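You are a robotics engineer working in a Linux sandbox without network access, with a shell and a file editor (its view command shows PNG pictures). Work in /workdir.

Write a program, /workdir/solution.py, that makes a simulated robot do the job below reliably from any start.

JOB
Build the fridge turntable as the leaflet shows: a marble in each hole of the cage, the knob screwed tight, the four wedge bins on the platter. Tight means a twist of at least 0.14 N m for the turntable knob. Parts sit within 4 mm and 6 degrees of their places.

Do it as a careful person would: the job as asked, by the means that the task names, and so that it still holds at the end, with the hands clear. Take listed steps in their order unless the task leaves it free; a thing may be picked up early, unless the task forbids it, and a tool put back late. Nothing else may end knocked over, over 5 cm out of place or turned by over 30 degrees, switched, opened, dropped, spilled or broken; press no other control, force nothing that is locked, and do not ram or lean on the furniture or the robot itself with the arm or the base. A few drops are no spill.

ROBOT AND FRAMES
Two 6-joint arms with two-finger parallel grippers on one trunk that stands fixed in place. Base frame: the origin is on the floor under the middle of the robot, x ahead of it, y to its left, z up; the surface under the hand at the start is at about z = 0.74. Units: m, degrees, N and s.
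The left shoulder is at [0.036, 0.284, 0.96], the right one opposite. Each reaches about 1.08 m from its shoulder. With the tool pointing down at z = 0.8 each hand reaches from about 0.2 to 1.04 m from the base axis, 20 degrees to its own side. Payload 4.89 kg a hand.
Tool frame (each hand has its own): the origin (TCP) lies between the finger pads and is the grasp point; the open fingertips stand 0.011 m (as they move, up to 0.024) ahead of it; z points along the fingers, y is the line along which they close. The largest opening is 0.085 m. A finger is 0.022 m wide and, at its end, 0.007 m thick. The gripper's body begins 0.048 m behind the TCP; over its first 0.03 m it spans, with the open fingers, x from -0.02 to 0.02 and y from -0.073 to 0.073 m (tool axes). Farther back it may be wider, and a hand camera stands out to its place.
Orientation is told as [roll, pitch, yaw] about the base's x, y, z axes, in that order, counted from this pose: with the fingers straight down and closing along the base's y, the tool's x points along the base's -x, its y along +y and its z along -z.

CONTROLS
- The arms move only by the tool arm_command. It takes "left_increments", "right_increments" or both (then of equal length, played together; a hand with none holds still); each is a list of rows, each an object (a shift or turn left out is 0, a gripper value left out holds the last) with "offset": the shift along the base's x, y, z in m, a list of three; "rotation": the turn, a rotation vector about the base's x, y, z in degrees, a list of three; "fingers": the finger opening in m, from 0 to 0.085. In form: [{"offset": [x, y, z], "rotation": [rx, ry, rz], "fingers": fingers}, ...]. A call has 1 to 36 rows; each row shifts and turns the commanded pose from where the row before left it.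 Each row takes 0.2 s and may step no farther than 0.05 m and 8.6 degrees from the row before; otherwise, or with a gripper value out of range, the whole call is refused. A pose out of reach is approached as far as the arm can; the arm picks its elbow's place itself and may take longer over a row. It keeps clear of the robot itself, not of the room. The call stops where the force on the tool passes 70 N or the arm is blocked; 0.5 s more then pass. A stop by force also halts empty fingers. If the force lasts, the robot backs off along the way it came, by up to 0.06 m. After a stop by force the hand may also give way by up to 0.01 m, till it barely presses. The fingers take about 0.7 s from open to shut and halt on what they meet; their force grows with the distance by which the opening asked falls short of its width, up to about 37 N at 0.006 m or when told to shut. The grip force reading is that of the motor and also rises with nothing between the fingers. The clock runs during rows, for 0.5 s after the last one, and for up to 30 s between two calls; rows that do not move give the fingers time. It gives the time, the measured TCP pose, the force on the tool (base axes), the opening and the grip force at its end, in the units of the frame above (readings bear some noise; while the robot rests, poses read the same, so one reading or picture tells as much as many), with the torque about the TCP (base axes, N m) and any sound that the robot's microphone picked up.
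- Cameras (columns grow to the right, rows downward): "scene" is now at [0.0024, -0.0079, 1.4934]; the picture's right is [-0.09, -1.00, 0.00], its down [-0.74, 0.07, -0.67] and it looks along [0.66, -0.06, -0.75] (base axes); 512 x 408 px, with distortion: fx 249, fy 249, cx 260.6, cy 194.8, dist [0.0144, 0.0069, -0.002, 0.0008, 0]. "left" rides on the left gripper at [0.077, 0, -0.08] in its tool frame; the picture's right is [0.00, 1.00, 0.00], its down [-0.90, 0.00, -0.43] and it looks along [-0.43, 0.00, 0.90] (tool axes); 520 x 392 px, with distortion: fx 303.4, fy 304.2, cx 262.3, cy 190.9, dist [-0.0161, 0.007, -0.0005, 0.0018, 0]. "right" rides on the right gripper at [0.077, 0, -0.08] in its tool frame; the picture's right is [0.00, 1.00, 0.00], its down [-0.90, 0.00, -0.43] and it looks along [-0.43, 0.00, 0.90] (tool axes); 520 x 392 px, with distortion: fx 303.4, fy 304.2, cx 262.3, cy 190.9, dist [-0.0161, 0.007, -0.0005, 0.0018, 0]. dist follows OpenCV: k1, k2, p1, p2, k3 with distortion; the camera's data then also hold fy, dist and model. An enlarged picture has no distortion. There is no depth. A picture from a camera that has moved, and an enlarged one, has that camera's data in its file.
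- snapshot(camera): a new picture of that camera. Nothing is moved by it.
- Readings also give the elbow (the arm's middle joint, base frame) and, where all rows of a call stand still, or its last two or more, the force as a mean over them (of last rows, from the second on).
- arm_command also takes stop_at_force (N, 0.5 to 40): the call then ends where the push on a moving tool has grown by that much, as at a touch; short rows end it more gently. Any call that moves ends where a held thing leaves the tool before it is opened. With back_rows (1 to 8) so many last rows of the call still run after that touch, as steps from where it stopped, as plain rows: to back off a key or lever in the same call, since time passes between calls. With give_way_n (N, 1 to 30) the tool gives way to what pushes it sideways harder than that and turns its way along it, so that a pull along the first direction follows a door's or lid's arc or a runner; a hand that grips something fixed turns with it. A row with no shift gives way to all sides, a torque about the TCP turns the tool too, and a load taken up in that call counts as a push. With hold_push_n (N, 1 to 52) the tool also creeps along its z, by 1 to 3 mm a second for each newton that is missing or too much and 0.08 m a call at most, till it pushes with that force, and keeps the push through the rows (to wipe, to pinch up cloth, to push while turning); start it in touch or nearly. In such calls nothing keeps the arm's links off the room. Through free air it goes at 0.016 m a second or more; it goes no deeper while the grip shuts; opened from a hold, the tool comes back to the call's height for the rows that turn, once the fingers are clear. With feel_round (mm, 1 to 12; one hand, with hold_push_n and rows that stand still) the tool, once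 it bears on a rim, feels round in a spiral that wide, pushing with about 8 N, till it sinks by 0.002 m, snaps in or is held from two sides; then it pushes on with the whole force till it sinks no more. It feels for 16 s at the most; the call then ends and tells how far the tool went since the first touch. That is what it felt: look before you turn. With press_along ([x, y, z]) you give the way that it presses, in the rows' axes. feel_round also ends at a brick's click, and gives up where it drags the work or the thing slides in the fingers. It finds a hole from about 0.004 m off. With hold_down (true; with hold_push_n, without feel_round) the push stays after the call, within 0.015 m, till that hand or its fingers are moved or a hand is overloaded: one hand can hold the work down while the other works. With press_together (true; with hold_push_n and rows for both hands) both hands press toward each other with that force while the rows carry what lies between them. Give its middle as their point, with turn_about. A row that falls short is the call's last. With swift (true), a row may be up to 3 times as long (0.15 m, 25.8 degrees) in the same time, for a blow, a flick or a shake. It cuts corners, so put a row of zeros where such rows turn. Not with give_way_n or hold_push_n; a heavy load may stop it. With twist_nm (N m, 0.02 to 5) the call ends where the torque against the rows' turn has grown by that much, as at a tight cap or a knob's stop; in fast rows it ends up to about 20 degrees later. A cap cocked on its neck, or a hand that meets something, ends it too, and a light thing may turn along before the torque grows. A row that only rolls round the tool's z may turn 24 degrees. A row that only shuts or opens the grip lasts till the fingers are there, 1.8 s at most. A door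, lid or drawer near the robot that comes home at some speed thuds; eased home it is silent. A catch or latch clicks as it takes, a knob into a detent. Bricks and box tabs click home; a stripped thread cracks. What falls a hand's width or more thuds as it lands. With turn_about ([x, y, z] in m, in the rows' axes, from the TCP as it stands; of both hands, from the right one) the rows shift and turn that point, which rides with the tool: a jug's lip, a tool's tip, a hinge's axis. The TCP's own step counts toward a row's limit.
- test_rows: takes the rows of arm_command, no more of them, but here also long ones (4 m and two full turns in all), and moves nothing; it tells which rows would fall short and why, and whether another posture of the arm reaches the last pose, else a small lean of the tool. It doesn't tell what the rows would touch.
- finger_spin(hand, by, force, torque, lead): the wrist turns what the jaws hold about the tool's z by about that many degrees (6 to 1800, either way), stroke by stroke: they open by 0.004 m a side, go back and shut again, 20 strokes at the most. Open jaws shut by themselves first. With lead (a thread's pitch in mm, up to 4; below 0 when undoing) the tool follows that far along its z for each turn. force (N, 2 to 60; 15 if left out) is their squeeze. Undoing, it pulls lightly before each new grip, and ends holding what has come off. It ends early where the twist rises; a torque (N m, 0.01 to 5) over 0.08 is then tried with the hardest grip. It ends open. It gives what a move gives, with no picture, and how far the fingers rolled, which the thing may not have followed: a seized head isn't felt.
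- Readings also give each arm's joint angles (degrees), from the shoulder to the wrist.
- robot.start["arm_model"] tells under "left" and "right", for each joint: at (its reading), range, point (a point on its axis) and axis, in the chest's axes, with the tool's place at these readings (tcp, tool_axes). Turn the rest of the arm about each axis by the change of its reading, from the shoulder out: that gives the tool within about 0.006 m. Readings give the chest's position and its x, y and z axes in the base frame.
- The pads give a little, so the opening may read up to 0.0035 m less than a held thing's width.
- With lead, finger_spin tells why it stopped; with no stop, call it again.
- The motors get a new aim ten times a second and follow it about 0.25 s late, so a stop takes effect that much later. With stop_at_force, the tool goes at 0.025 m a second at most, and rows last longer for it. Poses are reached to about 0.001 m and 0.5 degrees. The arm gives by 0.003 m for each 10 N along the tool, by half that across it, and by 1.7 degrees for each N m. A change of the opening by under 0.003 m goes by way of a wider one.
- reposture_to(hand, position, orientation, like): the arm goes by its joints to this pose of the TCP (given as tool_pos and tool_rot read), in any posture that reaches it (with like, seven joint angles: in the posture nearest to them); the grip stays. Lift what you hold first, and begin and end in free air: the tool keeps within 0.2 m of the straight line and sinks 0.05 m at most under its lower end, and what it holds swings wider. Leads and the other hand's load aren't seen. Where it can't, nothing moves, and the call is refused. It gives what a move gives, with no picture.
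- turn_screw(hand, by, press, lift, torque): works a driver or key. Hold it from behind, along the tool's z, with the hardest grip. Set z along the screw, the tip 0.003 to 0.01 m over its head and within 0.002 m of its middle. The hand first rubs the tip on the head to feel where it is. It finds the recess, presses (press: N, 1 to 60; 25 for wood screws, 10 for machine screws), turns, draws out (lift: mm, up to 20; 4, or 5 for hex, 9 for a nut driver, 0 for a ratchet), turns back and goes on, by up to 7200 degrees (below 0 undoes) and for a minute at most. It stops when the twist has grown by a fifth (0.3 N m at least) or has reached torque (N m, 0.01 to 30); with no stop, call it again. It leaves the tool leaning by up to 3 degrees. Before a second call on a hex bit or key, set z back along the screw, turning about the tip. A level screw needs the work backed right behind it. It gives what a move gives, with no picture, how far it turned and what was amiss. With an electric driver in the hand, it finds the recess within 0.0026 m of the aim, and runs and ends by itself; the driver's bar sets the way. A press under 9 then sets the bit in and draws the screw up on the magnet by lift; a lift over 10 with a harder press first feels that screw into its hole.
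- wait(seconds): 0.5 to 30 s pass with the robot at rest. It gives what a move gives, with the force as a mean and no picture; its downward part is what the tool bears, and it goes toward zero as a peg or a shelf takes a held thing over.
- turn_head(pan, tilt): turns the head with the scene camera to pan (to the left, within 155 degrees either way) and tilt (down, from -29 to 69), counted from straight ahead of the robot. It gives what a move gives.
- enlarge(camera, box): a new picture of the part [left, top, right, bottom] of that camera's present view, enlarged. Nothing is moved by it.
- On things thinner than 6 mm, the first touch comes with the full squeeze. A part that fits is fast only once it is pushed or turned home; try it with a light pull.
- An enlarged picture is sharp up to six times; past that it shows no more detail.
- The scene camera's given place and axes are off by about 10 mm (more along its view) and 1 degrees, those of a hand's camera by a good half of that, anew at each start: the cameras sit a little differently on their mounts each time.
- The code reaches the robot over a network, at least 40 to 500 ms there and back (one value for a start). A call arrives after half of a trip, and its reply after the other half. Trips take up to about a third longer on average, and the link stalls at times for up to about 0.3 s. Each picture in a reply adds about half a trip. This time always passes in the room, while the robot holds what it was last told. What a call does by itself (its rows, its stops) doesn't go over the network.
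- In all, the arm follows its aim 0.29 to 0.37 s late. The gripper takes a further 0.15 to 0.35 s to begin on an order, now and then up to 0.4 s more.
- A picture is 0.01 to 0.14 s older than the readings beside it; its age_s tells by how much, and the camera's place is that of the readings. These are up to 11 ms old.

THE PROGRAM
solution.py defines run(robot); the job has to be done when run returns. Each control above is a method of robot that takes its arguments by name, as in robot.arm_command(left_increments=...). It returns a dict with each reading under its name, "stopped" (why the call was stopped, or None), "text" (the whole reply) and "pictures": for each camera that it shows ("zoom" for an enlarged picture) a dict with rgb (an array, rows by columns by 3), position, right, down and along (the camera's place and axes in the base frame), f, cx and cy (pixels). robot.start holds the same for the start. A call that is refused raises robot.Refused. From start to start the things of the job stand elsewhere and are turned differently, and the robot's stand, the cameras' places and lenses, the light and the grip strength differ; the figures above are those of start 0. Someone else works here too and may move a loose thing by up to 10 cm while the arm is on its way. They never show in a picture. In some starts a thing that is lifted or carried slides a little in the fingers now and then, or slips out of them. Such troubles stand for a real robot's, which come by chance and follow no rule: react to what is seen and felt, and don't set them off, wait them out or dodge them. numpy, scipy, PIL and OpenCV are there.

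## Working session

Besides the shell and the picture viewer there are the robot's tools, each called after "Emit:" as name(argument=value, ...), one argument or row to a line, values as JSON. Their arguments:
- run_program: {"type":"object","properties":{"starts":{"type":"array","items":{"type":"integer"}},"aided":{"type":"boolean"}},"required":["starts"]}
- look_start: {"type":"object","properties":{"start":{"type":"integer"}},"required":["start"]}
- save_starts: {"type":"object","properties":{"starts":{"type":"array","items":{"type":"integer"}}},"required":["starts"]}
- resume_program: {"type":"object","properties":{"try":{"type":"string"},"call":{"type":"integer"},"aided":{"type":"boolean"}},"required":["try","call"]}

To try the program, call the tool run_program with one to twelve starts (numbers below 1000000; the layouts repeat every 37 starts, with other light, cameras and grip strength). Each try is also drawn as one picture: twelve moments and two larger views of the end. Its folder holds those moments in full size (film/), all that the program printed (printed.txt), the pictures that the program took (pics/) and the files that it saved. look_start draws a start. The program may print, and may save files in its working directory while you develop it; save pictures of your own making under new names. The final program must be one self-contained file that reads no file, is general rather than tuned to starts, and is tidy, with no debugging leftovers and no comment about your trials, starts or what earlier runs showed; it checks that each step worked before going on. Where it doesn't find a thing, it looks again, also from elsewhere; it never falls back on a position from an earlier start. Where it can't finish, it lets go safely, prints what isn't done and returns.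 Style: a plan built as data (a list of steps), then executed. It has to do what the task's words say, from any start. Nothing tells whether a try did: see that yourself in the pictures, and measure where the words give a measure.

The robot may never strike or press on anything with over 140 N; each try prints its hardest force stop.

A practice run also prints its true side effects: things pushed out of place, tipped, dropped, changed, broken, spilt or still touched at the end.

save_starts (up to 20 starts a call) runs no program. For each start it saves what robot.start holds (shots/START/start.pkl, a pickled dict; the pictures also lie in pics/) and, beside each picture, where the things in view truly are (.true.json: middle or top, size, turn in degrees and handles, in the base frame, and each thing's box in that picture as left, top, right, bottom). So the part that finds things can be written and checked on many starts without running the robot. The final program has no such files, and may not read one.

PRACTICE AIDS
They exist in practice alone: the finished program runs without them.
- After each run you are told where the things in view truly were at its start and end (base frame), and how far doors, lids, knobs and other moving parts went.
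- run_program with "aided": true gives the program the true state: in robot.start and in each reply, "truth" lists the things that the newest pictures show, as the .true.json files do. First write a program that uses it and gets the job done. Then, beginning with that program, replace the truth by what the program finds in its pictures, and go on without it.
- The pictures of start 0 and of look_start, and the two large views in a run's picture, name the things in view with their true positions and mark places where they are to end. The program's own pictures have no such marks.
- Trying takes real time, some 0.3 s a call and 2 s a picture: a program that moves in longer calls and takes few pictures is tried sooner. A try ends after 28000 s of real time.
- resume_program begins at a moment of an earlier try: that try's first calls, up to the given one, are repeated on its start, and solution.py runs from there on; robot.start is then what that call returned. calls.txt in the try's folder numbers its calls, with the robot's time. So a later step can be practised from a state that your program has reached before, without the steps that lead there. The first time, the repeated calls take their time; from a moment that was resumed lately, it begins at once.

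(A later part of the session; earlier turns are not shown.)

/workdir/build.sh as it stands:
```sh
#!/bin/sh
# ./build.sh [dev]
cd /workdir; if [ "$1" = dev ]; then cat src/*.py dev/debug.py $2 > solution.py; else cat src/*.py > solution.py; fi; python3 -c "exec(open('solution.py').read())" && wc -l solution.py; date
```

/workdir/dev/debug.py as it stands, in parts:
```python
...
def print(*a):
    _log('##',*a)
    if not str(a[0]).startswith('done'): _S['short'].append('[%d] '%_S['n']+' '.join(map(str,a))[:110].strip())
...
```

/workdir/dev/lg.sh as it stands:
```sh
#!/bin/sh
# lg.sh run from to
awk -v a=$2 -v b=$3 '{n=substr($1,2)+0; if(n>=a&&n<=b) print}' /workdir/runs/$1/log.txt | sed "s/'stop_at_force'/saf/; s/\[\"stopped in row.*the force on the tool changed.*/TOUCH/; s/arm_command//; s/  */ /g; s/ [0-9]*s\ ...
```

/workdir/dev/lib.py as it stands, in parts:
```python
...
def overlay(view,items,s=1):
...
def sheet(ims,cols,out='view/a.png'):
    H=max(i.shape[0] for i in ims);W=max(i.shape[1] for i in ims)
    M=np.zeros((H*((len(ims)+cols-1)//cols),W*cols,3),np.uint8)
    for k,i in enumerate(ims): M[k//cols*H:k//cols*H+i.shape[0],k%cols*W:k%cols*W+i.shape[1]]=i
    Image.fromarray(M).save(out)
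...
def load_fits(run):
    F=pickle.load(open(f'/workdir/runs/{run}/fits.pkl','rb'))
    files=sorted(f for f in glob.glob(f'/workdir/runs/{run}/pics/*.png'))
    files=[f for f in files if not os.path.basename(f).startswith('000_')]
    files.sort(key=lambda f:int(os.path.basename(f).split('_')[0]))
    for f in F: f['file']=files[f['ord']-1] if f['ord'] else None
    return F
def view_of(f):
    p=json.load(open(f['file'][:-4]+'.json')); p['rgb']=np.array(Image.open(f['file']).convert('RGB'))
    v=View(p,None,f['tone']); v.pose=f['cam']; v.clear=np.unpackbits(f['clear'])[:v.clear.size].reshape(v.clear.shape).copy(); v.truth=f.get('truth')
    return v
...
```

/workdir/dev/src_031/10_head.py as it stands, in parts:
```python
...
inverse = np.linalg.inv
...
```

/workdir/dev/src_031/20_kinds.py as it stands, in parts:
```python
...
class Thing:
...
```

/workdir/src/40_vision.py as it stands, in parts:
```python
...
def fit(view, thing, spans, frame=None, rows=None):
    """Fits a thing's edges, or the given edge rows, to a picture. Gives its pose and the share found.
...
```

View /workdir/view/a.png

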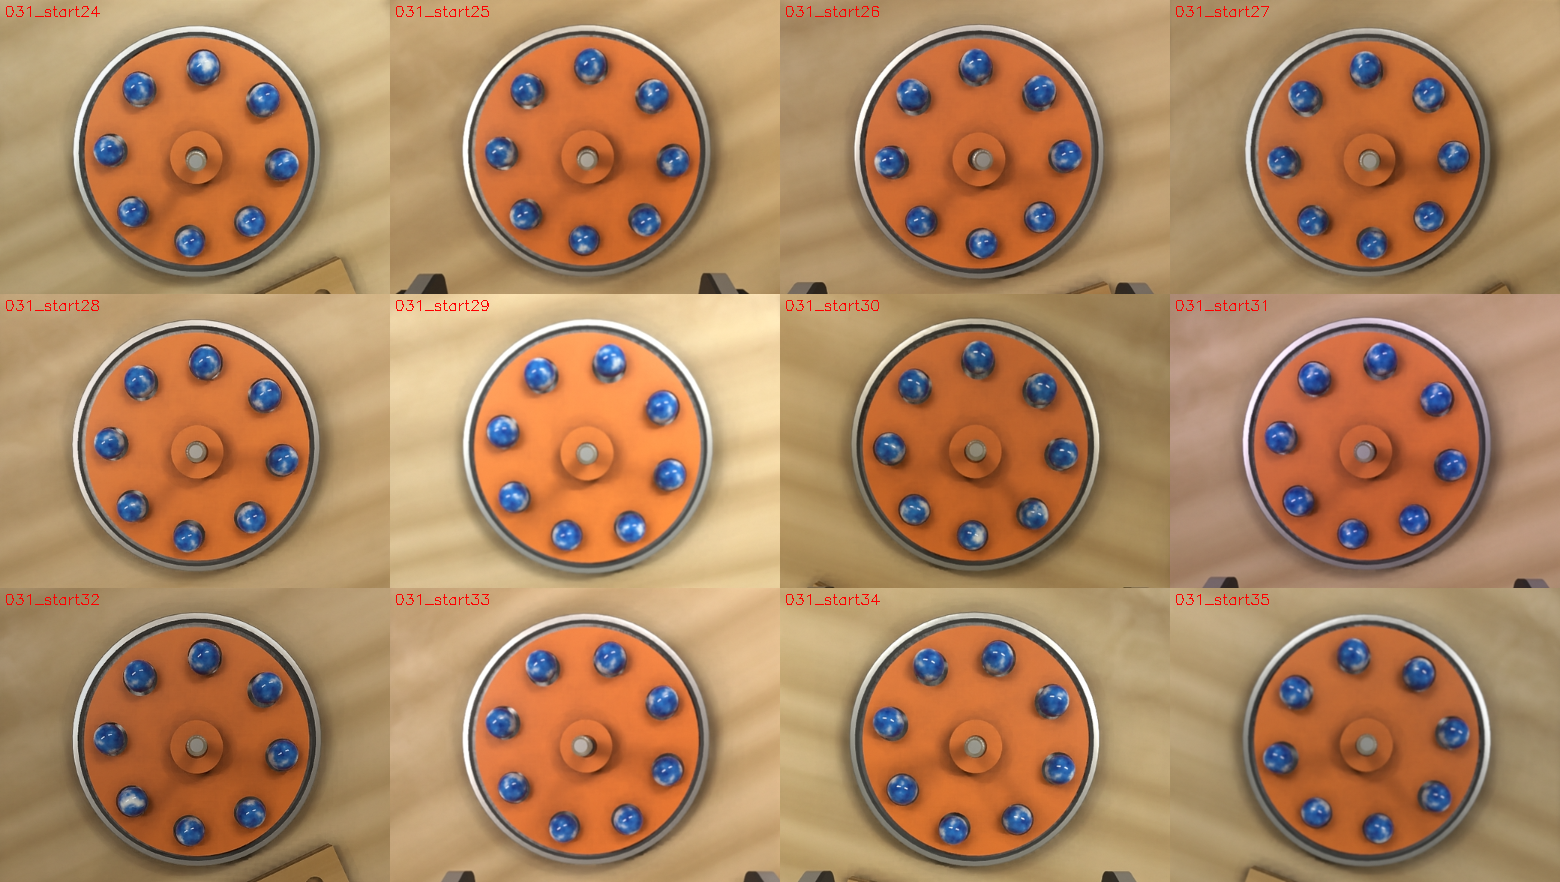

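View /workdir/runs/031_start35/film.png

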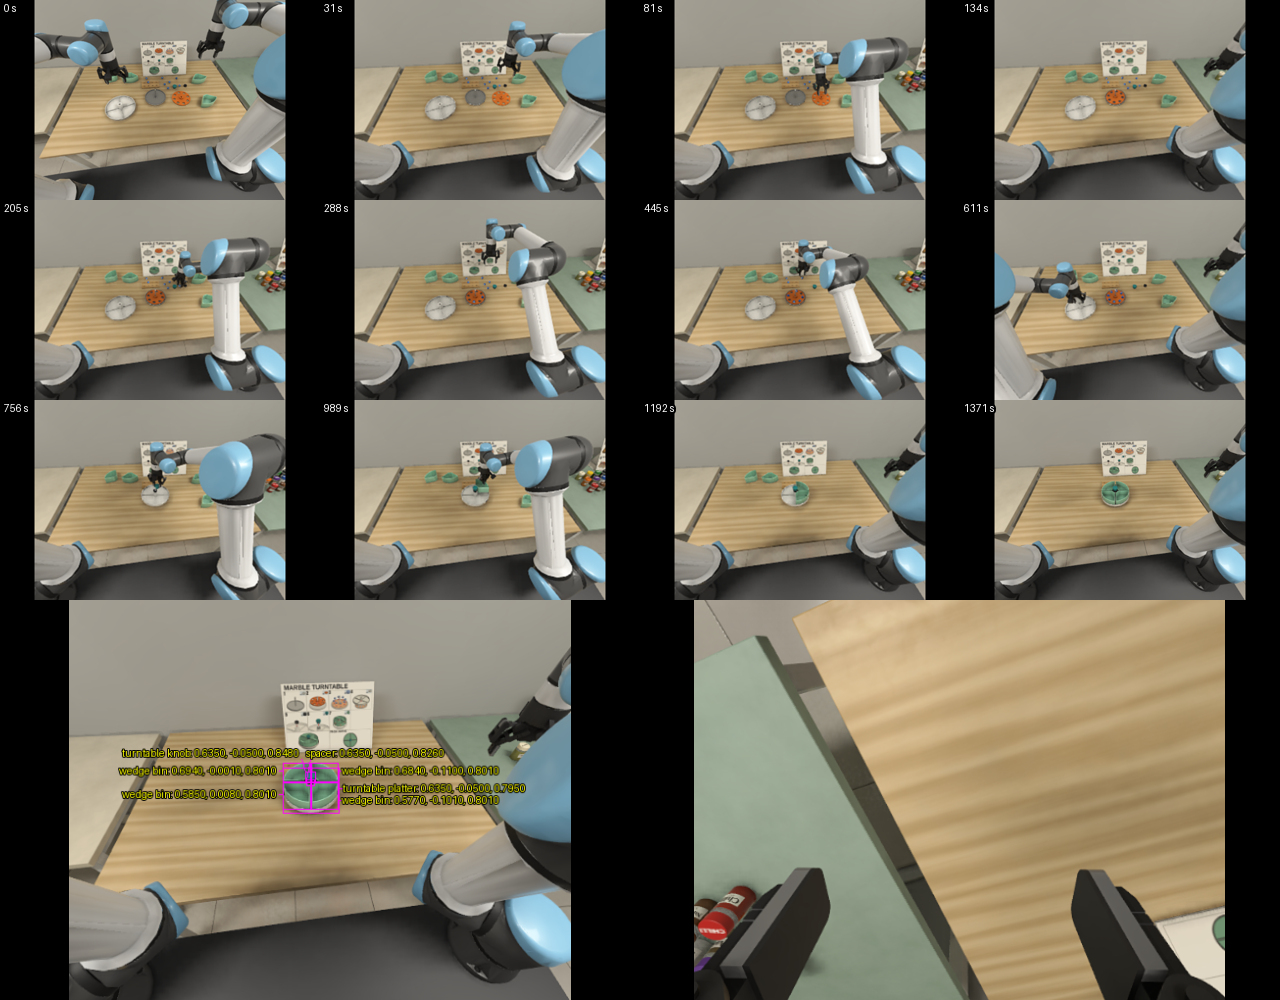

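```bash
cd /workdir && head -c 600 runs/031_start35/calls.txt; echo; awk '{n=$1+0; if(n>=425&&n<=530) print}' runs/031_start35/calls.txt | cut -c1-110 | awk '{printf "%s | ", $0}' | cut -c1-3500; ls runs/031_start35/pics | grep png | tail -70 | tr '\n' ' '
```

```text
1 3.5 s arm_command
2 6.2 s arm_command
3 6.3 s snapshot
4 6.8 s enlarge
5 6.9 s enlarge
6 7.0 s enlarge
7 7.1 s enlarge
8 7.3 s enlarge
9 7.4 s enlarge
10 14.0 s arm_command
11 15.1 s wait
12 15.2 s snapshot
13 15.6 s enlarge
14 18.3 s arm_command
15 19.4 s wait
16 19.5 s enlarge
17 25.5 s arm_command
18 26.5 s wait
19 26.6 s enlarge
20 31.4 s arm_command
21 32.5 s wait
22 32.6 s enlarge
23 39.8 s arm_command
24 40.9 s wait
25 41.0 s enlarge
26 46.0 s arm_command
27 47.1 s wait
28 47.2 s enlarge
29 52.0 s arm_command
30 53.1 s wait
31 53.2 s enlarge
32 60.7 s arm_command
33 61.7 s wait
34 61.
425 1005.5 s arm_command | 426 1006.6 s wait | 427 1006.7 s snapshot | 428 1006.9 s enlarge | 429 1010.4 s arm_command | 430 1011.5 s wait | 431 1011.6 s enlarge | 432 1013.3 s arm_command | 433 1016.4 s arm_command | 434 1017.7 s arm_command | 435 1028.9 s arm_command | 436 1030.0 s wait | 437 1030.1 s enlarge | 438 1033.3 s arm_command | 439 1035.7 s arm_command | 440 1037.2 s arm_command | 441 1038.7 s arm_command | 442 1040.2 s arm_command | 443 1041.7 s arm_command | 444 1043.3 s arm_command | 445 1044.8 s arm_command | 446 1047.9 s arm_command | 447 1049.4 s arm_command | 448 1050.9 s arm_command | 449 1052.4 s arm_command | 450 1053.9 s arm_command | 451 1055.4 s arm_command | 452 1057.0 s arm_command | 453 1059.9 s arm_command | 454 1061.5 s arm_command | 455 1063.0 s arm_command | 456 1066.1 s arm_command | 457 1067.8 s arm_command | 458 1069.4 s arm_command | 459 1072.4 s arm_command | 460 1073.9 s arm_command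 | 461 1075.4 s arm_command | 462 1076.9 s arm_command | 463 1080.3 s arm_command | 464 1082.0 s arm_command | 465 1092.6 s arm_command | 466 1096.9 s arm_command | 467 1098.4 s arm_command | 468 1100.9 s arm_command | 469 1105.6 s arm_command | 470 1106.7 s wait | 471 1106.8 s enlarge | 472 1111.3 s arm_command | 473 1112.3 s wait | 474 1112.4 s enlarge | 475 1115.4 s arm_command | 476 1116.5 s wait | 477 1116.6 s enlarge | 478 1119.5 s arm_command | 479 1120.6 s wait | 480 1120.7 s enlarge | 481 1124.6 s arm_command | 482 1125.7 s wait | 483 1125.8 s snapshot | 484 1126.1 s enlarge | 485 1129.5 s arm_command | 486 1129.5 s snapshot | 487 1129.7 s enlarge | 488 1129.8 s enlarge | 489 1129.9 s enlarge | 490 1130.1 s enlarge | 491 1130.2 s enlarge | 492 1130.3 s enlarge | 493 1135.0 s arm_command | 494 1136.1 s wait | 495 1136.2 s snapshot | 496 1136.4 s enlarge | 497 1140.4 s arm_command | 498 1141.5 s wait | 499 1141.6 s enlarge | 500 1143.3 s arm_command | 501 1144.8 s arm_command | 502 1146.3 s arm_command | 503 1149.5 s arm_command | 504 1151.0 s arm_command | 505 1161.6 s arm_command | 506 1162.7 s wait | 507 1162.8 s enlarge | 508 1165.1 s arm_command | 509 1166.6 s arm_command | 510 1168.1 s arm_command | 511 1169.7 s arm_command | 512 1171.2 s arm_command | 513 1175.6 s arm_command | 514 1176.9 s arm_command | 515 1179.4 s arm_command | 516 1184.8 s arm_command | 517 1185.9 s wait | 518 1186.0 s enlarge | 519 1192.1 s arm_command | 520 1196.3 s arm_command | 521 1197.4 s wait | 522 1197.5 s snapshot | 523 1197.8 s enlarge | 524 1202.4 s arm_command | 525 1203.5 s wait | 526 1203.5 s enlarge | 527 1205.3 s arm_command | 528 1208.4 s arm_command | 529 1209.7 s arm_command | 530 1216.7 s arm_command | 
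365_zoom.png 380_zoom.png 385_right.png 386_zoom.png 389_zoom.png 395_zoom.png 396_zoom.png 405_zoom.png 408_right.png 409_zoom.png 412_zoom.png 422_zoom.png 423_zoom.png 433_zoom.png 436_zoom.png 446_zoom.png 449_zoom.png 452_right.png 453_zoom.png 456_zoom.png 462_zoom.png 475_zoom.png 478_right.png 479_zoom.png 482_zoom.png 488_zoom.png 524_zoom.png 527_zoom.png 530_zoom.png 533_zoom.png 536_right.png 537_zoom.png 539_scene.png 540_zoom.png 541_zoom.png 542_zoom.png 543_zoom.png 544_zoom.png 545_zoom.png 548_right.png 549_zoom.png 552_zoom.png 560_zoom.png 571_zoom.png 576_left.png 577_zoom.png 580_zoom.png 588_zoom.png 591_zoom.png 594_zoom.png 597_zoom.png 600_left.png 601_zoom.png 603_scene.png 604_zoom.png 605_zoom.png 606_zoom.png 607_zoom.png 608_zoom.png 609_zoom.png 612_left.png 613_zoom.png 616_zoom.png 623_zoom.png 634_zoom.png 637_left.png 638_zoom.png 641_zoom.png 649_zoom.png 662_zoom.png 
```

```bash
cd /workdir && python3 -c "
import cv2,numpy as np
ims=[cv2.resize(cv2.imread('runs/031_start35/pics/%s.png'%n),(520,392)) for n in ('475_zoom','488_zoom','524_zoom','560_zoom','580_zoom','600_left')]
cv2.imwrite('view/a.png',np.vstack([np.hstack(ims[:3]),np.hstack(ims[3:])]))"
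```

```text
(no output)
```

View /workdir/view/a.png

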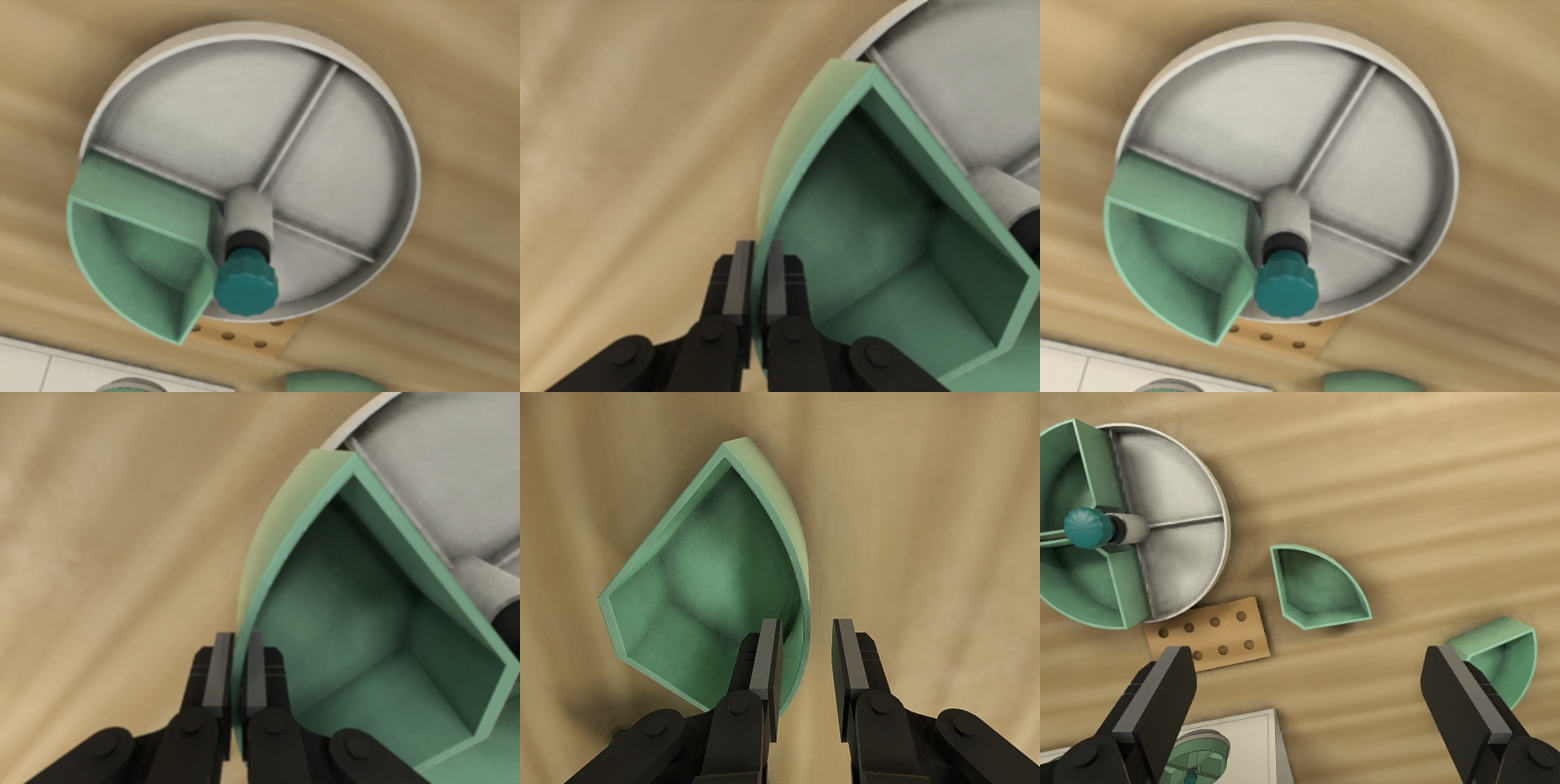

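```bash
cd /workdir && cp solution.py dev/solution_031_clean.py && ./build.sh dev
```

```text
1917 solution.py
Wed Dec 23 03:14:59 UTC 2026
```

Emit:
run_program(
  starts=[35,36,197,235,310,422,535,647,760,872,984,1096],
)

```text
start 35: the program ran to its end; ended at 1249 s after 535 calls; force stops 0; side effects: none; picture: runs/032_start35/film.png
truly, at the start (base frame, m): turntable base middle [0.635, -0.05, 0.792], turned -90.0 degrees; marble cage middle [0.607, -0.259, 0.749], turned -83.0 degrees; marble middle [0.802, -0.194, 0.75], turned 75.0 degrees; marble middle [0.865, -0.136, 0.75], turned 70.0 degrees; marble middle [0.871, 0.012, 0.75], turned -122.0 degrees; marble middle [0.777, -0.146, 0.75], turned 59.0 degrees; marble middle [0.744, -0.276, 0.75], turned -168.0 degrees; marble middle [0.811, -0.001, 0.756], turned -90.0 degrees; marble middle [0.725, -0.169, 0.75], turned 115.0 degrees; marble middle [0.845, -0.27, 0.75], turned -53.0 degrees; turntable platter middle [0.561, 0.217, 0.765], turned -75.0 degrees; spacer middle [0.744, -0.328, 0.746], turned 133.0 degrees; wedge bin middle [0.524, -0.455, 0.767], turned 155.0 degrees; wedge bin middle [0.783, -0.463, 0.767], turned 143.0 degrees; wedge bin middle [0.861, 0.158, 0.767], turned 137.0 degrees; wedge bin middle [0.912, 0.333, 0.767], turned 11.0 degrees
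truly, at the end (base frame, m): turntable platter middle [0.634, -0.05, 0.795], turned -94.0 degrees; spacer middle [0.634, -0.05, 0.826], turned 164.0 degrees; wedge bin middle [0.576, -0.101, 0.801], turned 176.0 degrees; wedge bin middle [0.686, -0.107, 0.801], turned -94.0 degrees; wedge bin middle [0.693, -0.001, 0.801], turned -5.0 degrees; wedge bin middle [0.585, 0.009, 0.801], turned 85.0 degrees; turntable knob middle [0.635, -0.05, 0.848], turned -99.0 degrees
[483] setback: the bin slipped out of the left hand | pics 147 cpu 203

start 36: the program ran to its end; ended at 1189 s after 505 calls; force stops 0; side effects: none; picture: runs/032_start36/film.png
truly, at the start (base frame, m): turntable base middle [0.635, -0.053, 0.792], turned -92.0 degrees; marble cage middle [0.491, -0.26, 0.749], turned 4.0 degrees; marble middle [0.873, -0.205, 0.75], turned -15.0 degrees; marble middle [0.515, 0.002, 0.75], turned -114.0 degrees; marble middle [0.616, -0.226, 0.75], turned 56.0 degrees; marble middle [0.8, -0.286, 0.75], turned 101.0 degrees; marble middle [0.877, 0.001, 0.75], turned -71.0 degrees; marble middle [0.802, 0.017, 0.759], turned 23.0 degrees; marble middle [0.788, -0.218, 0.75], turned -61.0 degrees; marble middle [0.72, -0.297, 0.75], turned 30.0 degrees; turntable platter middle [0.615, 0.256, 0.765], turned -56.0 degrees; spacer middle [0.786, -0.164, 0.746], turned 92.0 degrees; wedge bin middle [0.547, -0.473, 0.767], turned -36.0 degrees; wedge bin middle [0.886, -0.444, 0.767], turned -22.0 degrees; wedge bin middle [0.837, 0.131, 0.767], turned -88.0 degrees; wedge bin middle [0.964, 0.229, 0.767], turned -2.0 degrees
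truly, at the end (base frame, m): turntable platter middle [0.635, -0.054, 0.795], turned -77.0 degrees; spacer middle [0.635, -0.054, 0.826], turned 106.0 degrees; wedge bin middle [0.701, -0.094, 0.801], turned -77.0 degrees; wedge bin middle [0.676, 0.01, 0.801], turned 12.0 degrees; wedge bin middle [0.594, -0.119, 0.801], turned -167.0 degrees; wedge bin middle [0.569, -0.013, 0.801], turned 103.0 degrees; turntable knob middle [0.635, -0.053, 0.848], turned -9.0 degrees
[457] setback: the bin is no longer where it was seen | pics 147 cpu 203

start 197: the program ran to its end; ended at 1321 s after 530 calls; force stops 0; side effects: none; picture: runs/032_start197/film.png
truly, at the start (base frame, m): turntable base middle [0.446, 0.114, 0.792], turned 81.0 degrees; marble cage middle [0.57, -0.1, 0.749], turned -90.0 degrees; marble middle [0.751, -0.098, 0.75], turned 60.0 degrees; marble middle [0.628, 0.076, 0.75], turned 6.0 degrees; marble middle [0.825, 0.062, 0.75], turned -55.0 degrees; marble middle [0.742, 0.159, 0.759], turned 164.0 degrees; marble middle [0.82, -0.11, 0.75], turned -132.0 degrees; marble middle [0.686, -0.167, 0.75], turned 85.0 degrees; marble middle [0.695, -0.078, 0.75], turned 60.0 degrees; turntable platter middle [0.494, 0.387, 0.765], turned -94.0 degrees; spacer middle [0.637, 0.141, 0.746], turned 109.0 degrees; wedge bin middle [0.413, -0.258, 0.767], turned -177.0 degrees; wedge bin middle [0.719, -0.294, 0.767], turned 124.0 degrees; wedge bin middle [0.766, 0.289, 0.767], turned -70.0 degrees; wedge bin middle [0.923, 0.331, 0.767], turned 49.0 degrees; turntable knob middle [0.731, -0.02, 0.755], turned 53.0 degrees
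truly, at the end (base frame, m): turntable platter middle [0.445, 0.114, 0.795], turned -136.0 degrees; spacer middle [0.445, 0.114, 0.826], turned 93.0 degrees; wedge bin middle [0.522, 0.113, 0.801], turned -45.0 degrees; wedge bin middle [0.443, 0.036, 0.801], turned -136.0 degrees; wedge bin middle [0.369, 0.117, 0.801], turned 134.0 degrees; wedge bin middle [0.447, 0.191, 0.801], turned 44.0 degrees; turntable knob middle [0.446, 0.114, 0.848], turned -111.0 degrees; chilli jar middle [0.553, -0.891, 0.779], turned -113.0 degrees
[479] setback: the bin is no longer where it was seen | pics 147 cpu 209

start 235: the program ran to its end; ended at 1248 s after 471 calls; force stops 0; side effects: none; picture: runs/032_start235/film.png
truly, at the start (base frame, m): turntable base middle [0.735, -0.05, 0.792], turned -90.0 degrees; marble cage middle [0.671, -0.261, 0.749], turned -97.0 degrees; marble middle [0.875, -0.161, 0.75], turned -176.0 degrees; marble middle [0.855, -0.229, 0.75], turned -23.0 degrees; marble middle [0.609, -0.12, 0.75], turned 153.0 degrees; marble middle [0.796, -0.312, 0.75], turned -34.0 degrees; marble middle [0.965, 0.217, 0.75], turned 157.0 degrees; marble middle [0.98, -0.008, 0.75], turned 156.0 degrees; marble middle [0.914, -0.262, 0.75], turned -129.0 degrees; turntable platter middle [0.645, 0.214, 0.765], turned 125.0 degrees; spacer middle [0.81, -0.168, 0.746], turned -101.0 degrees; wedge bin middle [0.572, -0.418, 0.767], turned 94.0 degrees; wedge bin middle [0.921, -0.414, 0.767], turned 14.0 degrees; wedge bin middle [0.93, 0.126, 0.767], turned -102.0 degrees; wedge bin middle [0.91, 0.325, 0.767], turned 16.0 degrees; turntable knob middle [0.804, -0.248, 0.755], turned 73.0 degrees
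truly, at the end (base frame, m): turntable platter middle [0.735, -0.05, 0.795], turned 106.0 degrees; spacer middle [0.735, -0.05, 0.826], turned -83.0 degrees; wedge bin middle [0.699, -0.117, 0.801], turned -165.0 degrees; wedge bin middle [0.803, -0.089, 0.801], turned -75.0 degrees; wedge bin middle [0.669, -0.012, 0.801], turned 106.0 degrees; wedge bin middle [0.772, 0.017, 0.801], turned 17.0 degrees; turntable knob middle [0.735, -0.05, 0.848], turned -125.0 degrees
 | pics 131 cpu 155

start 310: the program ran to its end; ended at 1330 s after 472 calls; force stops 0; side effects: none; picture: runs/032_start310/film.png
truly, at the start (base frame, m): turntable base middle [0.562, -0.072, 0.792], turned -93.0 degrees; marble cage middle [0.584, -0.308, 0.749], turned -88.0 degrees; marble middle [0.389, -0.21, 0.75], turned 42.0 degrees; marble middle [0.814, -0.266, 0.75], turned 119.0 degrees; marble middle [0.702, -0.217, 0.75], turned 122.0 degrees; marble middle [0.739, -0.158, 0.759], turned -59.0 degrees; marble middle [0.715, 0.063, 0.75], turned 100.0 degrees; marble middle [0.823, -0.122, 0.75], turned -158.0 degrees; marble middle [0.752, -0.342, 0.75], turned 58.0 degrees; marble middle [0.703, -0.269, 0.75], turned 128.0 degrees; turntable platter middle [0.554, 0.247, 0.765], turned 136.0 degrees; spacer middle [0.829, -0.202, 0.746], turned 111.0 degrees; wedge bin middle [0.404, -0.422, 0.767], turned 165.0 degrees; wedge bin middle [0.715, -0.493, 0.767], turned -165.0 degrees; wedge bin middle [0.807, 0.096, 0.767], turned -69.0 degrees; wedge bin middle [0.823, 0.258, 0.767], turned 9.0 degrees
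truly, at the end (base frame, m): turntable platter middle [0.563, -0.072, 0.795], turned 106.0 degrees; spacer middle [0.563, -0.072, 0.826], turned 128.0 degrees; wedge bin middle [0.525, -0.139, 0.801], turned -163.0 degrees; wedge bin middle [0.63, -0.109, 0.801], turned -74.0 degrees; wedge bin middle [0.598, -0.004, 0.801], turned 16.0 degrees; wedge bin middle [0.496, -0.035, 0.801], turned 107.0 degrees; turntable knob middle [0.562, -0.073, 0.848], turned 5.0 degrees
 | pics 132 cpu 192

start 422: the program ran to its end; ended at 1262 s after 470 calls; force stops 0; side effects: none; picture: runs/032_start422/film.png
truly, at the start (base frame, m): turntable base middle [0.579, 0.095, 0.792], turned -91.0 degrees; marble cage middle [0.49, -0.109, 0.749], turned -91.0 degrees; marble middle [0.711, 0.137, 0.759], turned 2.0 degrees; marble middle [0.835, 0.127, 0.75], turned -67.0 degrees; marble middle [0.686, -0.025, 0.75], turned 108.0 degrees; marble middle [0.64, -0.101, 0.75], turned 26.0 degrees; marble middle [0.448, 0.135, 0.75], turned 41.0 degrees; marble middle [0.397, 0.062, 0.75], turned 95.0 degrees; marble middle [0.698, -0.101, 0.75], turned 65.0 degrees; marble middle [0.863, 0.245, 0.75], turned 67.0 degrees; turntable platter middle [0.55, 0.366, 0.765], turned 57.0 degrees; spacer middle [0.736, -0.017, 0.746], turned 2.0 degrees; wedge bin middle [0.503, -0.276, 0.767], turned 160.0 degrees; wedge bin middle [0.659, -0.268, 0.767], turned -80.0 degrees; wedge bin middle [0.778, 0.269, 0.767], turned -89.0 degrees; wedge bin middle [0.931, 0.412, 0.767], turned 122.0 degrees
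truly, at the end (base frame, m): turntable platter middle [0.58, 0.096, 0.795], turned 22.0 degrees; spacer middle [0.58, 0.096, 0.826], turned -4.0 degrees; wedge bin middle [0.548, 0.025, 0.801], turned -158.0 degrees; wedge bin middle [0.65, 0.066, 0.801], turned -68.0 degrees; wedge bin middle [0.51, 0.128, 0.801], turned 113.0 degrees; wedge bin middle [0.609, 0.168, 0.801], turned 23.0 degrees; turntable knob middle [0.58, 0.096, 0.848], turned 35.0 degrees; chilli jar middle [0.553, -0.891, 0.779], turned -113.0 degrees
 | pics 131 cpu 185

start 535: the program ran to its end; ended at 1278 s after 541 calls; force stops 0; side effects: none; picture: runs/032_start535/film.png
truly, at the start (base frame, m): turntable base middle [0.684, 0.125, 0.792], turned -78.0 degrees; marble cage middle [0.68, -0.087, 0.749], turned -89.0 degrees; marble middle [0.933, 0.139, 0.75], turned 140.0 degrees; marble middle [0.87, -0.062, 0.75], turned 62.0 degrees; marble middle [0.849, -0.155, 0.75], turned 9.0 degrees; marble middle [0.924, -0.06, 0.75], turned -65.0 degrees; marble middle [0.93, 0.0, 0.75], turned -6.0 degrees; marble middle [0.883, -0.01, 0.75], turned 88.0 degrees; marble middle [0.919, -0.137, 0.75], turned 95.0 degrees; marble middle [0.496, -0.022, 0.75], turned 124.0 degrees; turntable platter middle [0.548, 0.403, 0.765], turned 80.0 degrees; spacer middle [0.814, -0.035, 0.746], turned -105.0 degrees; wedge bin middle [0.487, -0.206, 0.767], turned -145.0 degrees; wedge bin middle [0.742, -0.252, 0.767], turned -117.0 degrees; wedge bin middle [0.887, 0.265, 0.767], turned -91.0 degrees; wedge bin middle [0.819, 0.46, 0.767], turned -179.0 degrees
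truly, at the end (base frame, m): turntable platter middle [0.685, 0.124, 0.795], turned 50.0 degrees; spacer middle [0.685, 0.124, 0.826], turned -91.0 degrees; wedge bin middle [0.762, 0.131, 0.801], turned -40.0 degrees; wedge bin middle [0.693, 0.048, 0.801], turned -129.0 degrees; wedge bin middle [0.609, 0.117, 0.801], turned 141.0 degrees; wedge bin middle [0.677, 0.202, 0.801], turned 50.0 degrees; turntable knob middle [0.684, 0.125, 0.848], turned 21.0 degrees
[460] setback: the bin lies askew in the fingers | pics 148 cpu 182

start 647: the program ran to its end; ended at 1301 s after 482 calls; force stops 0; side effects: none; picture: runs/032_start647/film.png
truly, at the start (base frame, m): turntable base middle [0.683, -0.104, 0.792], turned -88.0 degrees; marble cage middle [0.684, -0.289, 0.749], turned -94.0 degrees; marble middle [0.871, -0.218, 0.75], turned -124.0 degrees; marble middle [0.815, -0.252, 0.75], turned 131.0 degrees; marble middle [0.816, -0.204, 0.75], turned 145.0 degrees; marble middle [0.443, -0.219, 0.75], turned -104.0 degrees; marble middle [0.731, -0.019, 0.75], turned -115.0 degrees; marble middle [0.898, 0.179, 0.75], turned -82.0 degrees; turntable platter middle [0.672, 0.154, 0.765], turned -80.0 degrees; spacer middle [0.553, -0.066, 0.746], turned 174.0 degrees; wedge bin middle [0.628, -0.459, 0.767], turned -114.0 degrees; wedge bin middle [0.761, -0.44, 0.767], turned -91.0 degrees; wedge bin middle [0.883, 0.088, 0.767], turned -85.0 degrees; wedge bin middle [0.908, 0.286, 0.767], turned -39.0 degrees; turntable knob middle [0.894, -0.372, 0.755], turned 168.0 degrees
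truly, at the end (base frame, m): turntable platter middle [0.682, -0.103, 0.795], turned -111.0 degrees; spacer middle [0.682, -0.103, 0.826], turned 159.0 degrees; wedge bin middle [0.715, -0.174, 0.801], turned -111.0 degrees; wedge bin middle [0.753, -0.071, 0.801], turned -21.0 degrees; wedge bin middle [0.612, -0.135, 0.801], turned 159.0 degrees; wedge bin middle [0.652, -0.033, 0.801], turned 69.0 degrees; turntable knob middle [0.683, -0.104, 0.848], turned -22.0 degrees
 | pics 131 cpu 173

start 760: the program ran to its end; ended at 1212 s after 477 calls; force stops 0; side effects: none; picture: runs/032_start760/film.png
truly, at the start (base frame, m): turntable base middle [0.6, 0.107, 0.792], turned -103.0 degrees; marble cage middle [0.546, -0.175, 0.749], turned -54.0 degrees; marble middle [0.803, 0.073, 0.759], turned -78.0 degrees; marble middle [0.705, -0.025, 0.75], turned -3.0 degrees; marble middle [0.826, -0.04, 0.75], turned 55.0 degrees; marble middle [0.771, -0.031, 0.75], turned -69.0 degrees; marble middle [0.746, 0.177, 0.759], turned -175.0 degrees; marble middle [0.551, -0.037, 0.75], turned -63.0 degrees; marble middle [0.693, -0.102, 0.75], turned 156.0 degrees; turntable platter middle [0.592, 0.388, 0.765], turned -134.0 degrees; spacer middle [0.811, -0.172, 0.746], turned 66.0 degrees; wedge bin middle [0.619, -0.367, 0.767], turned -176.0 degrees; wedge bin middle [0.758, -0.312, 0.767], turned -1.0 degrees; wedge bin middle [0.867, 0.316, 0.767], turned 63.0 degrees; wedge bin middle [0.921, 0.461, 0.767], turned 3.0 degrees; turntable knob middle [0.771, -0.104, 0.755], turned -101.0 degrees
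truly, at the end (base frame, m): turntable platter middle [0.6, 0.106, 0.795], turned -163.0 degrees; spacer middle [0.6, 0.106, 0.826], turned 98.0 degrees; wedge bin middle [0.668, 0.069, 0.801], turned -73.0 degrees; wedge bin middle [0.635, 0.175, 0.801], turned 17.0 degrees; wedge bin middle [0.532, 0.14, 0.801], turned 107.0 degrees; wedge bin middle [0.562, 0.039, 0.801], turned -163.0 degrees; turntable knob middle [0.6, 0.107, 0.848], turned 71.0 degrees
 | pics 131 cpu 193

start 872: the program ran to its end; ended at 1231 s after 472 calls; force stops 0; side effects: none; picture: runs/032_start872/film.png
truly, at the start (base frame, m): turntable base middle [0.631, -0.065, 0.792], turned -86.0 degrees; marble cage middle [0.567, -0.266, 0.749], turned -93.0 degrees; marble middle [0.811, -0.201, 0.75], turned -133.0 degrees; marble middle [0.754, 0.102, 0.75], turned 31.0 degrees; marble middle [0.745, -0.218, 0.75], turned -119.0 degrees; marble middle [0.744, -0.131, 0.75], turned 34.0 degrees; marble middle [0.901, -0.1, 0.75], turned 118.0 degrees; marble middle [0.439, -0.082, 0.75], turned 171.0 degrees; marble middle [0.703, -0.188, 0.75], turned 5.0 degrees; marble middle [0.87, -0.346, 0.75], turned -55.0 degrees; turntable platter middle [0.489, 0.174, 0.765], turned -177.0 degrees; spacer middle [0.878, -0.014, 0.746], turned 11.0 degrees; wedge bin middle [0.592, -0.427, 0.767], turned 65.0 degrees; wedge bin middle [0.763, -0.315, 0.767], turned -79.0 degrees; wedge bin middle [0.901, 0.153, 0.767], turned -140.0 degrees; wedge bin middle [0.766, 0.357, 0.767], turned 70.0 degrees
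truly, at the end (base frame, m): turntable platter middle [0.631, -0.065, 0.795], turned 164.0 degrees; spacer middle [0.631, -0.065, 0.826], turned -4.0 degrees; wedge bin middle [0.671, -0.132, 0.801], turned -105.0 degrees; wedge bin middle [0.696, -0.026, 0.801], turned -15.0 degrees; wedge bin middle [0.564, -0.105, 0.801], turned 165.0 degrees; wedge bin middle [0.592, 0.002, 0.801], turned 75.0 degrees; turntable knob middle [0.631, -0.065, 0.848], turned 165.0 degrees
 | pics 131 cpu 181

start 984: the program ran to its end; ended at 1236 s after 494 calls; force stops 0; side effects: none; picture: runs/032_start984/film.png
truly, at the start (base frame, m): turntable base middle [0.572, -0.027, 0.792], turned 177.0 degrees; marble cage middle [0.579, -0.253, 0.749], turned -173.0 degrees; marble middle [0.988, 0.118, 0.75], turned -51.0 degrees; marble middle [0.722, 0.081, 0.75], turned -64.0 degrees; marble middle [0.874, -0.158, 0.75], turned 108.0 degrees; marble middle [0.713, -0.141, 0.75], turned 49.0 degrees; marble middle [0.697, 0.286, 0.75], turned 111.0 degrees; marble middle [0.851, -0.208, 0.75], turned -125.0 degrees; marble middle [0.757, -0.31, 0.75], turned 40.0 degrees; marble middle [0.702, -0.206, 0.75], turned 13.0 degrees; turntable platter middle [0.498, 0.224, 0.765], turned 21.0 degrees; spacer middle [0.757, -0.228, 0.746], turned 158.0 degrees; wedge bin middle [0.597, -0.427, 0.767], turned 104.0 degrees; wedge bin middle [0.767, -0.416, 0.767], turned 137.0 degrees; wedge bin middle [0.835, 0.162, 0.767], turned -99.0 degrees; wedge bin middle [0.905, 0.343, 0.767], turned -6.0 degrees
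truly, at the end (base frame, m): turntable platter middle [0.572, -0.028, 0.795], turned 1.0 degrees; spacer middle [0.572, -0.028, 0.826], turned 173.0 degrees; wedge bin middle [0.628, -0.083, 0.801], turned -89.0 degrees; wedge bin middle [0.519, -0.084, 0.801], turned -179.0 degrees; wedge bin middle [0.625, 0.026, 0.801], turned 2.0 degrees; wedge bin middle [0.516, 0.026, 0.801], turned 91.0 degrees; turntable knob middle [0.572, -0.027, 0.848], turned -65.0 degrees
 | pics 131 cpu 187

start 1096: the program ran to its end; ended at 1375 s after 478 calls; force stops 0; side effects: none; picture: runs/032_start1096/film.png
truly, at the start (base frame, m): turntable base middle [0.735, -0.1, 0.792], turned -90.0 degrees; marble cage middle [0.61, -0.312, 0.749], turned -75.0 degrees; marble middle [0.802, 0.006, 0.75], turned -117.0 degrees; marble middle [0.932, -0.191, 0.75], turned -70.0 degrees; marble middle [0.779, -0.22, 0.75], turned 103.0 degrees; marble middle [0.839, -0.3, 0.75], turned -110.0 degrees; marble middle [0.617, -0.103, 0.75], turned 42.0 degrees; marble middle [0.89, -0.388, 0.75], turned 152.0 degrees; marble middle [0.951, -0.413, 0.75], turned -136.0 degrees; turntable platter middle [0.655, 0.154, 0.765], turned -50.0 degrees; spacer middle [0.835, -0.244, 0.746], turned 166.0 degrees; wedge bin middle [0.532, -0.547, 0.767], turned -122.0 degrees; wedge bin middle [0.794, -0.431, 0.767], turned -96.0 degrees; wedge bin middle [0.931, 0.105, 0.767], turned -105.0 degrees; wedge bin middle [0.926, 0.379, 0.767], turned 84.0 degrees; turntable knob middle [0.91, -0.279, 0.755], turned -129.0 degrees
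truly, at the end (base frame, m): turntable platter middle [0.734, -0.1, 0.795], turned -55.0 degrees; spacer middle [0.734, -0.1, 0.826], turned -178.0 degrees; wedge bin middle [0.811, -0.114, 0.801], turned -56.0 degrees; wedge bin middle [0.72, -0.176, 0.801], turned -145.0 degrees; wedge bin middle [0.658, -0.085, 0.801], turned 124.0 degrees; wedge bin middle [0.748, -0.025, 0.801], turned 35.0 degrees; turntable knob middle [0.735, -0.1, 0.848], turned 34.0 degrees
 | pics 132 cpu 173
```

```bash
cd /workdir; dev/lg.sh 032_start535 450 466 170; cat > dev/margins.py <<'EOF'
import re,sys,glob,collections,numpy as np
Q=collections.defaultdict(list)
for d in sys.argv[1:]:
    for l in open(d+'/log.txt'):
        m=re.search(r'fit#(\d+) (\S+) (\w+) q ([\d.]+)',l)
        if m and 'locate' not in m[2]: Q[m[2],m[3]].append((float(m[4]),d.split('/')[-1]+':'+m[1]))
for k,v in sorted(Q.items()):
    v.sort(); print(k[0][-24:],k[1],len(v),'med %.2f'%v[len(v)//2][0],[ '%.2f %s'%(q,w.replace('_start','/')) for q,w in v if 0.35<q<0.63][:4])
EOF
python3 dev/margins.py runs/025_* runs/029_* runs/030_* runs/032_*
```

```text
[450] fit#144 inspect/measure bin q 0.85 at [887.2 266. 766.7] moved [-2.8 -2. -0.5] tilt 0.0 yaw -90.6 col 1.00 
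[450] take left bin [887.2 266. 766.7] lean 0 posture 0.757 47 open 0.02 gap 30.0
[453] fit#145 take/measure bin q 0.87 at [886.9 265.6 766.7] moved [-0.3 -0.4 0. ] tilt 0.0 yaw -90.6 col 0.88 
[455] left {saf: 4.0} [0.9057, 0.2462, 0.7911] [0.0, -0.1, 44.2] F [0.6, 0.3, -0.1] Tz 0.01 w 0.0203 []
[456] taken w 0.004
[460] fit#146 carry/check_hold bin q 0.45 at [590.7 115.8 835.3] moved [-1.5 -0.1 -2.2] tilt 9.4 yaw 135.8 col 0.82 
[460] ## setback: the bin lies askew in the fingers
[462] left {saf: 4} [0.4247, 0.2342, 0.793] [0.0, -0.2, -75.3] F [0.2, 0.4, 0.5] Tz 0.03 w 0.0041 TOUCH
attempt/has_bins platter 158 med 0.83 ['0.55 029/13:175', '0.58 032/310:166']
carry/check_hold bin 137 med 0.93 ['0.45 032/535:146', '0.46 029/19:135']
carry/check_hold cage 34 med 0.94 []
carry/check_hold knob 33 med 0.86 []
carry/check_hold marble 271 med 0.87 ['0.58 029/23:98']
carry/check_hold platter 33 med 0.81 []
carry/check_hold spacer 33 med 1.00 []
carry/follow_turntable base 337 med 0.87 ['0.59 029/16:41', '0.59 032/647:58', '0.60 029/17:93', '0.61 029/15:65']
fetch/inspect board 101 med 0.98 []
rntable/follow_turntable base 52 med 0.90 ['0.57 030/53:134', '0.59 025/85:132']
has_bins/sits bin 740 med 0.85 ['0.60 025/261:174', '0.60 029/22:163', '0.60 032/35:150', '0.60 032/35:151']
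inspect/measure base 34 med 1.00 []
inspect/measure bin 147 med 0.96 []
inspect/measure cage 69 med 1.00 []
inspect/measure knob 33 med 0.78 []
inspect/measure platter 35 med 0.88 []
inspect/measure spacer 35 med 0.88 []
inspect/triangulate marble 564 med 0.88 []
is_seated/sits cage 654 med 0.94 []
is_seated/sits knob 132 med 1.00 ['0.57 032/535:125']
is_seated/sits platter 74 med 0.92 []
is_seated/sits spacer 70 med 0.97 []
s_tight/follow_turntable base 27 med 0.93 []
ready/calibrate cage 816 med 0.99 []
traddle/follow_turntable base 33 med 0.92 []
take/measure bin 147 med 0.88 []
take/measure cage 35 med 1.00 []
take/measure knob 33 med 0.98 []
take/measure marble 272 med 0.82 ['0.62 025/46:73']
take/measure platter 35 med 0.85 []
take/measure spacer 35 med 1.00 []
```

```bash
cd /workdir && dev/lg.sh 032_start535 466 490 150 | grep locate; cat > dev/t17.py <<'EOF'
exec(open('/workdir/dev/lib.py').read())
ims=[]
for run,n in (('032_start535',146),('029_start19',135)):
    f=load_fits(run)[n]; v=view_of(f)
    for sp in ((0.008,0.001,0.008,1,10,5),(0.008,0.001,0.008,3,10,5),(0.012,0.002,0.008,3,15,8)):
        t=time.time(); p,q=fit(v,Thing('bin',f['guess']),sp,f['frame']); d=inverse(f['frame'])@p@inverse(f['guess'])@f['frame']
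        print(run,sp,round(q,2),d[:3,3]*1000,Rotation.from_matrix(d[:3,:3]).as_rotvec(True),round(time.time()-t,1)); ims.append(overlay(v,[('bin',p)]))
sheet(ims,3)
EOF
python3 dev/t17.py
```

```text
[480] fit#160 locate/measure bin q 0.99 at [450. 238.3 766.8] moved [-0. 0.3 -0.4] tilt 0.0 yaw 153.7 col 1.00 
032_start535 (0.008, 0.001, 0.008, 1, 10, 5) 0.45 [ 3.97 -1.4   2.84] [-0.69 -9.32  5.01] 1.2
032_start535 (0.008, 0.001, 0.008, 3, 10, 5) 0.49 [ 3.95 -2.95 -0.88] [  0.93 -10.68   5.8 ] 1.5
032_start535 (0.012, 0.002, 0.008, 3, 15, 8) 0.52 [ 4.26 -3.57 -2.75] [ 1.96 -9.22  5.38] 1.3
029_start19 (0.008, 0.001, 0.008, 1, 10, 5) 0.79 [-5.14 -0.94 -0.64] [ 1.67  2.11 -3.77] 1.0
029_start19 (0.008, 0.001, 0.008, 3, 10, 5) 0.57 [1.19 1.13 7.58] [-3.64 -6.18  1.69] 1.2
029_start19 (0.012, 0.002, 0.008, 3, 15, 8) 0.56 [1.1  1.15 7.63] [-3.7  -6.07  1.62] 2.0
```

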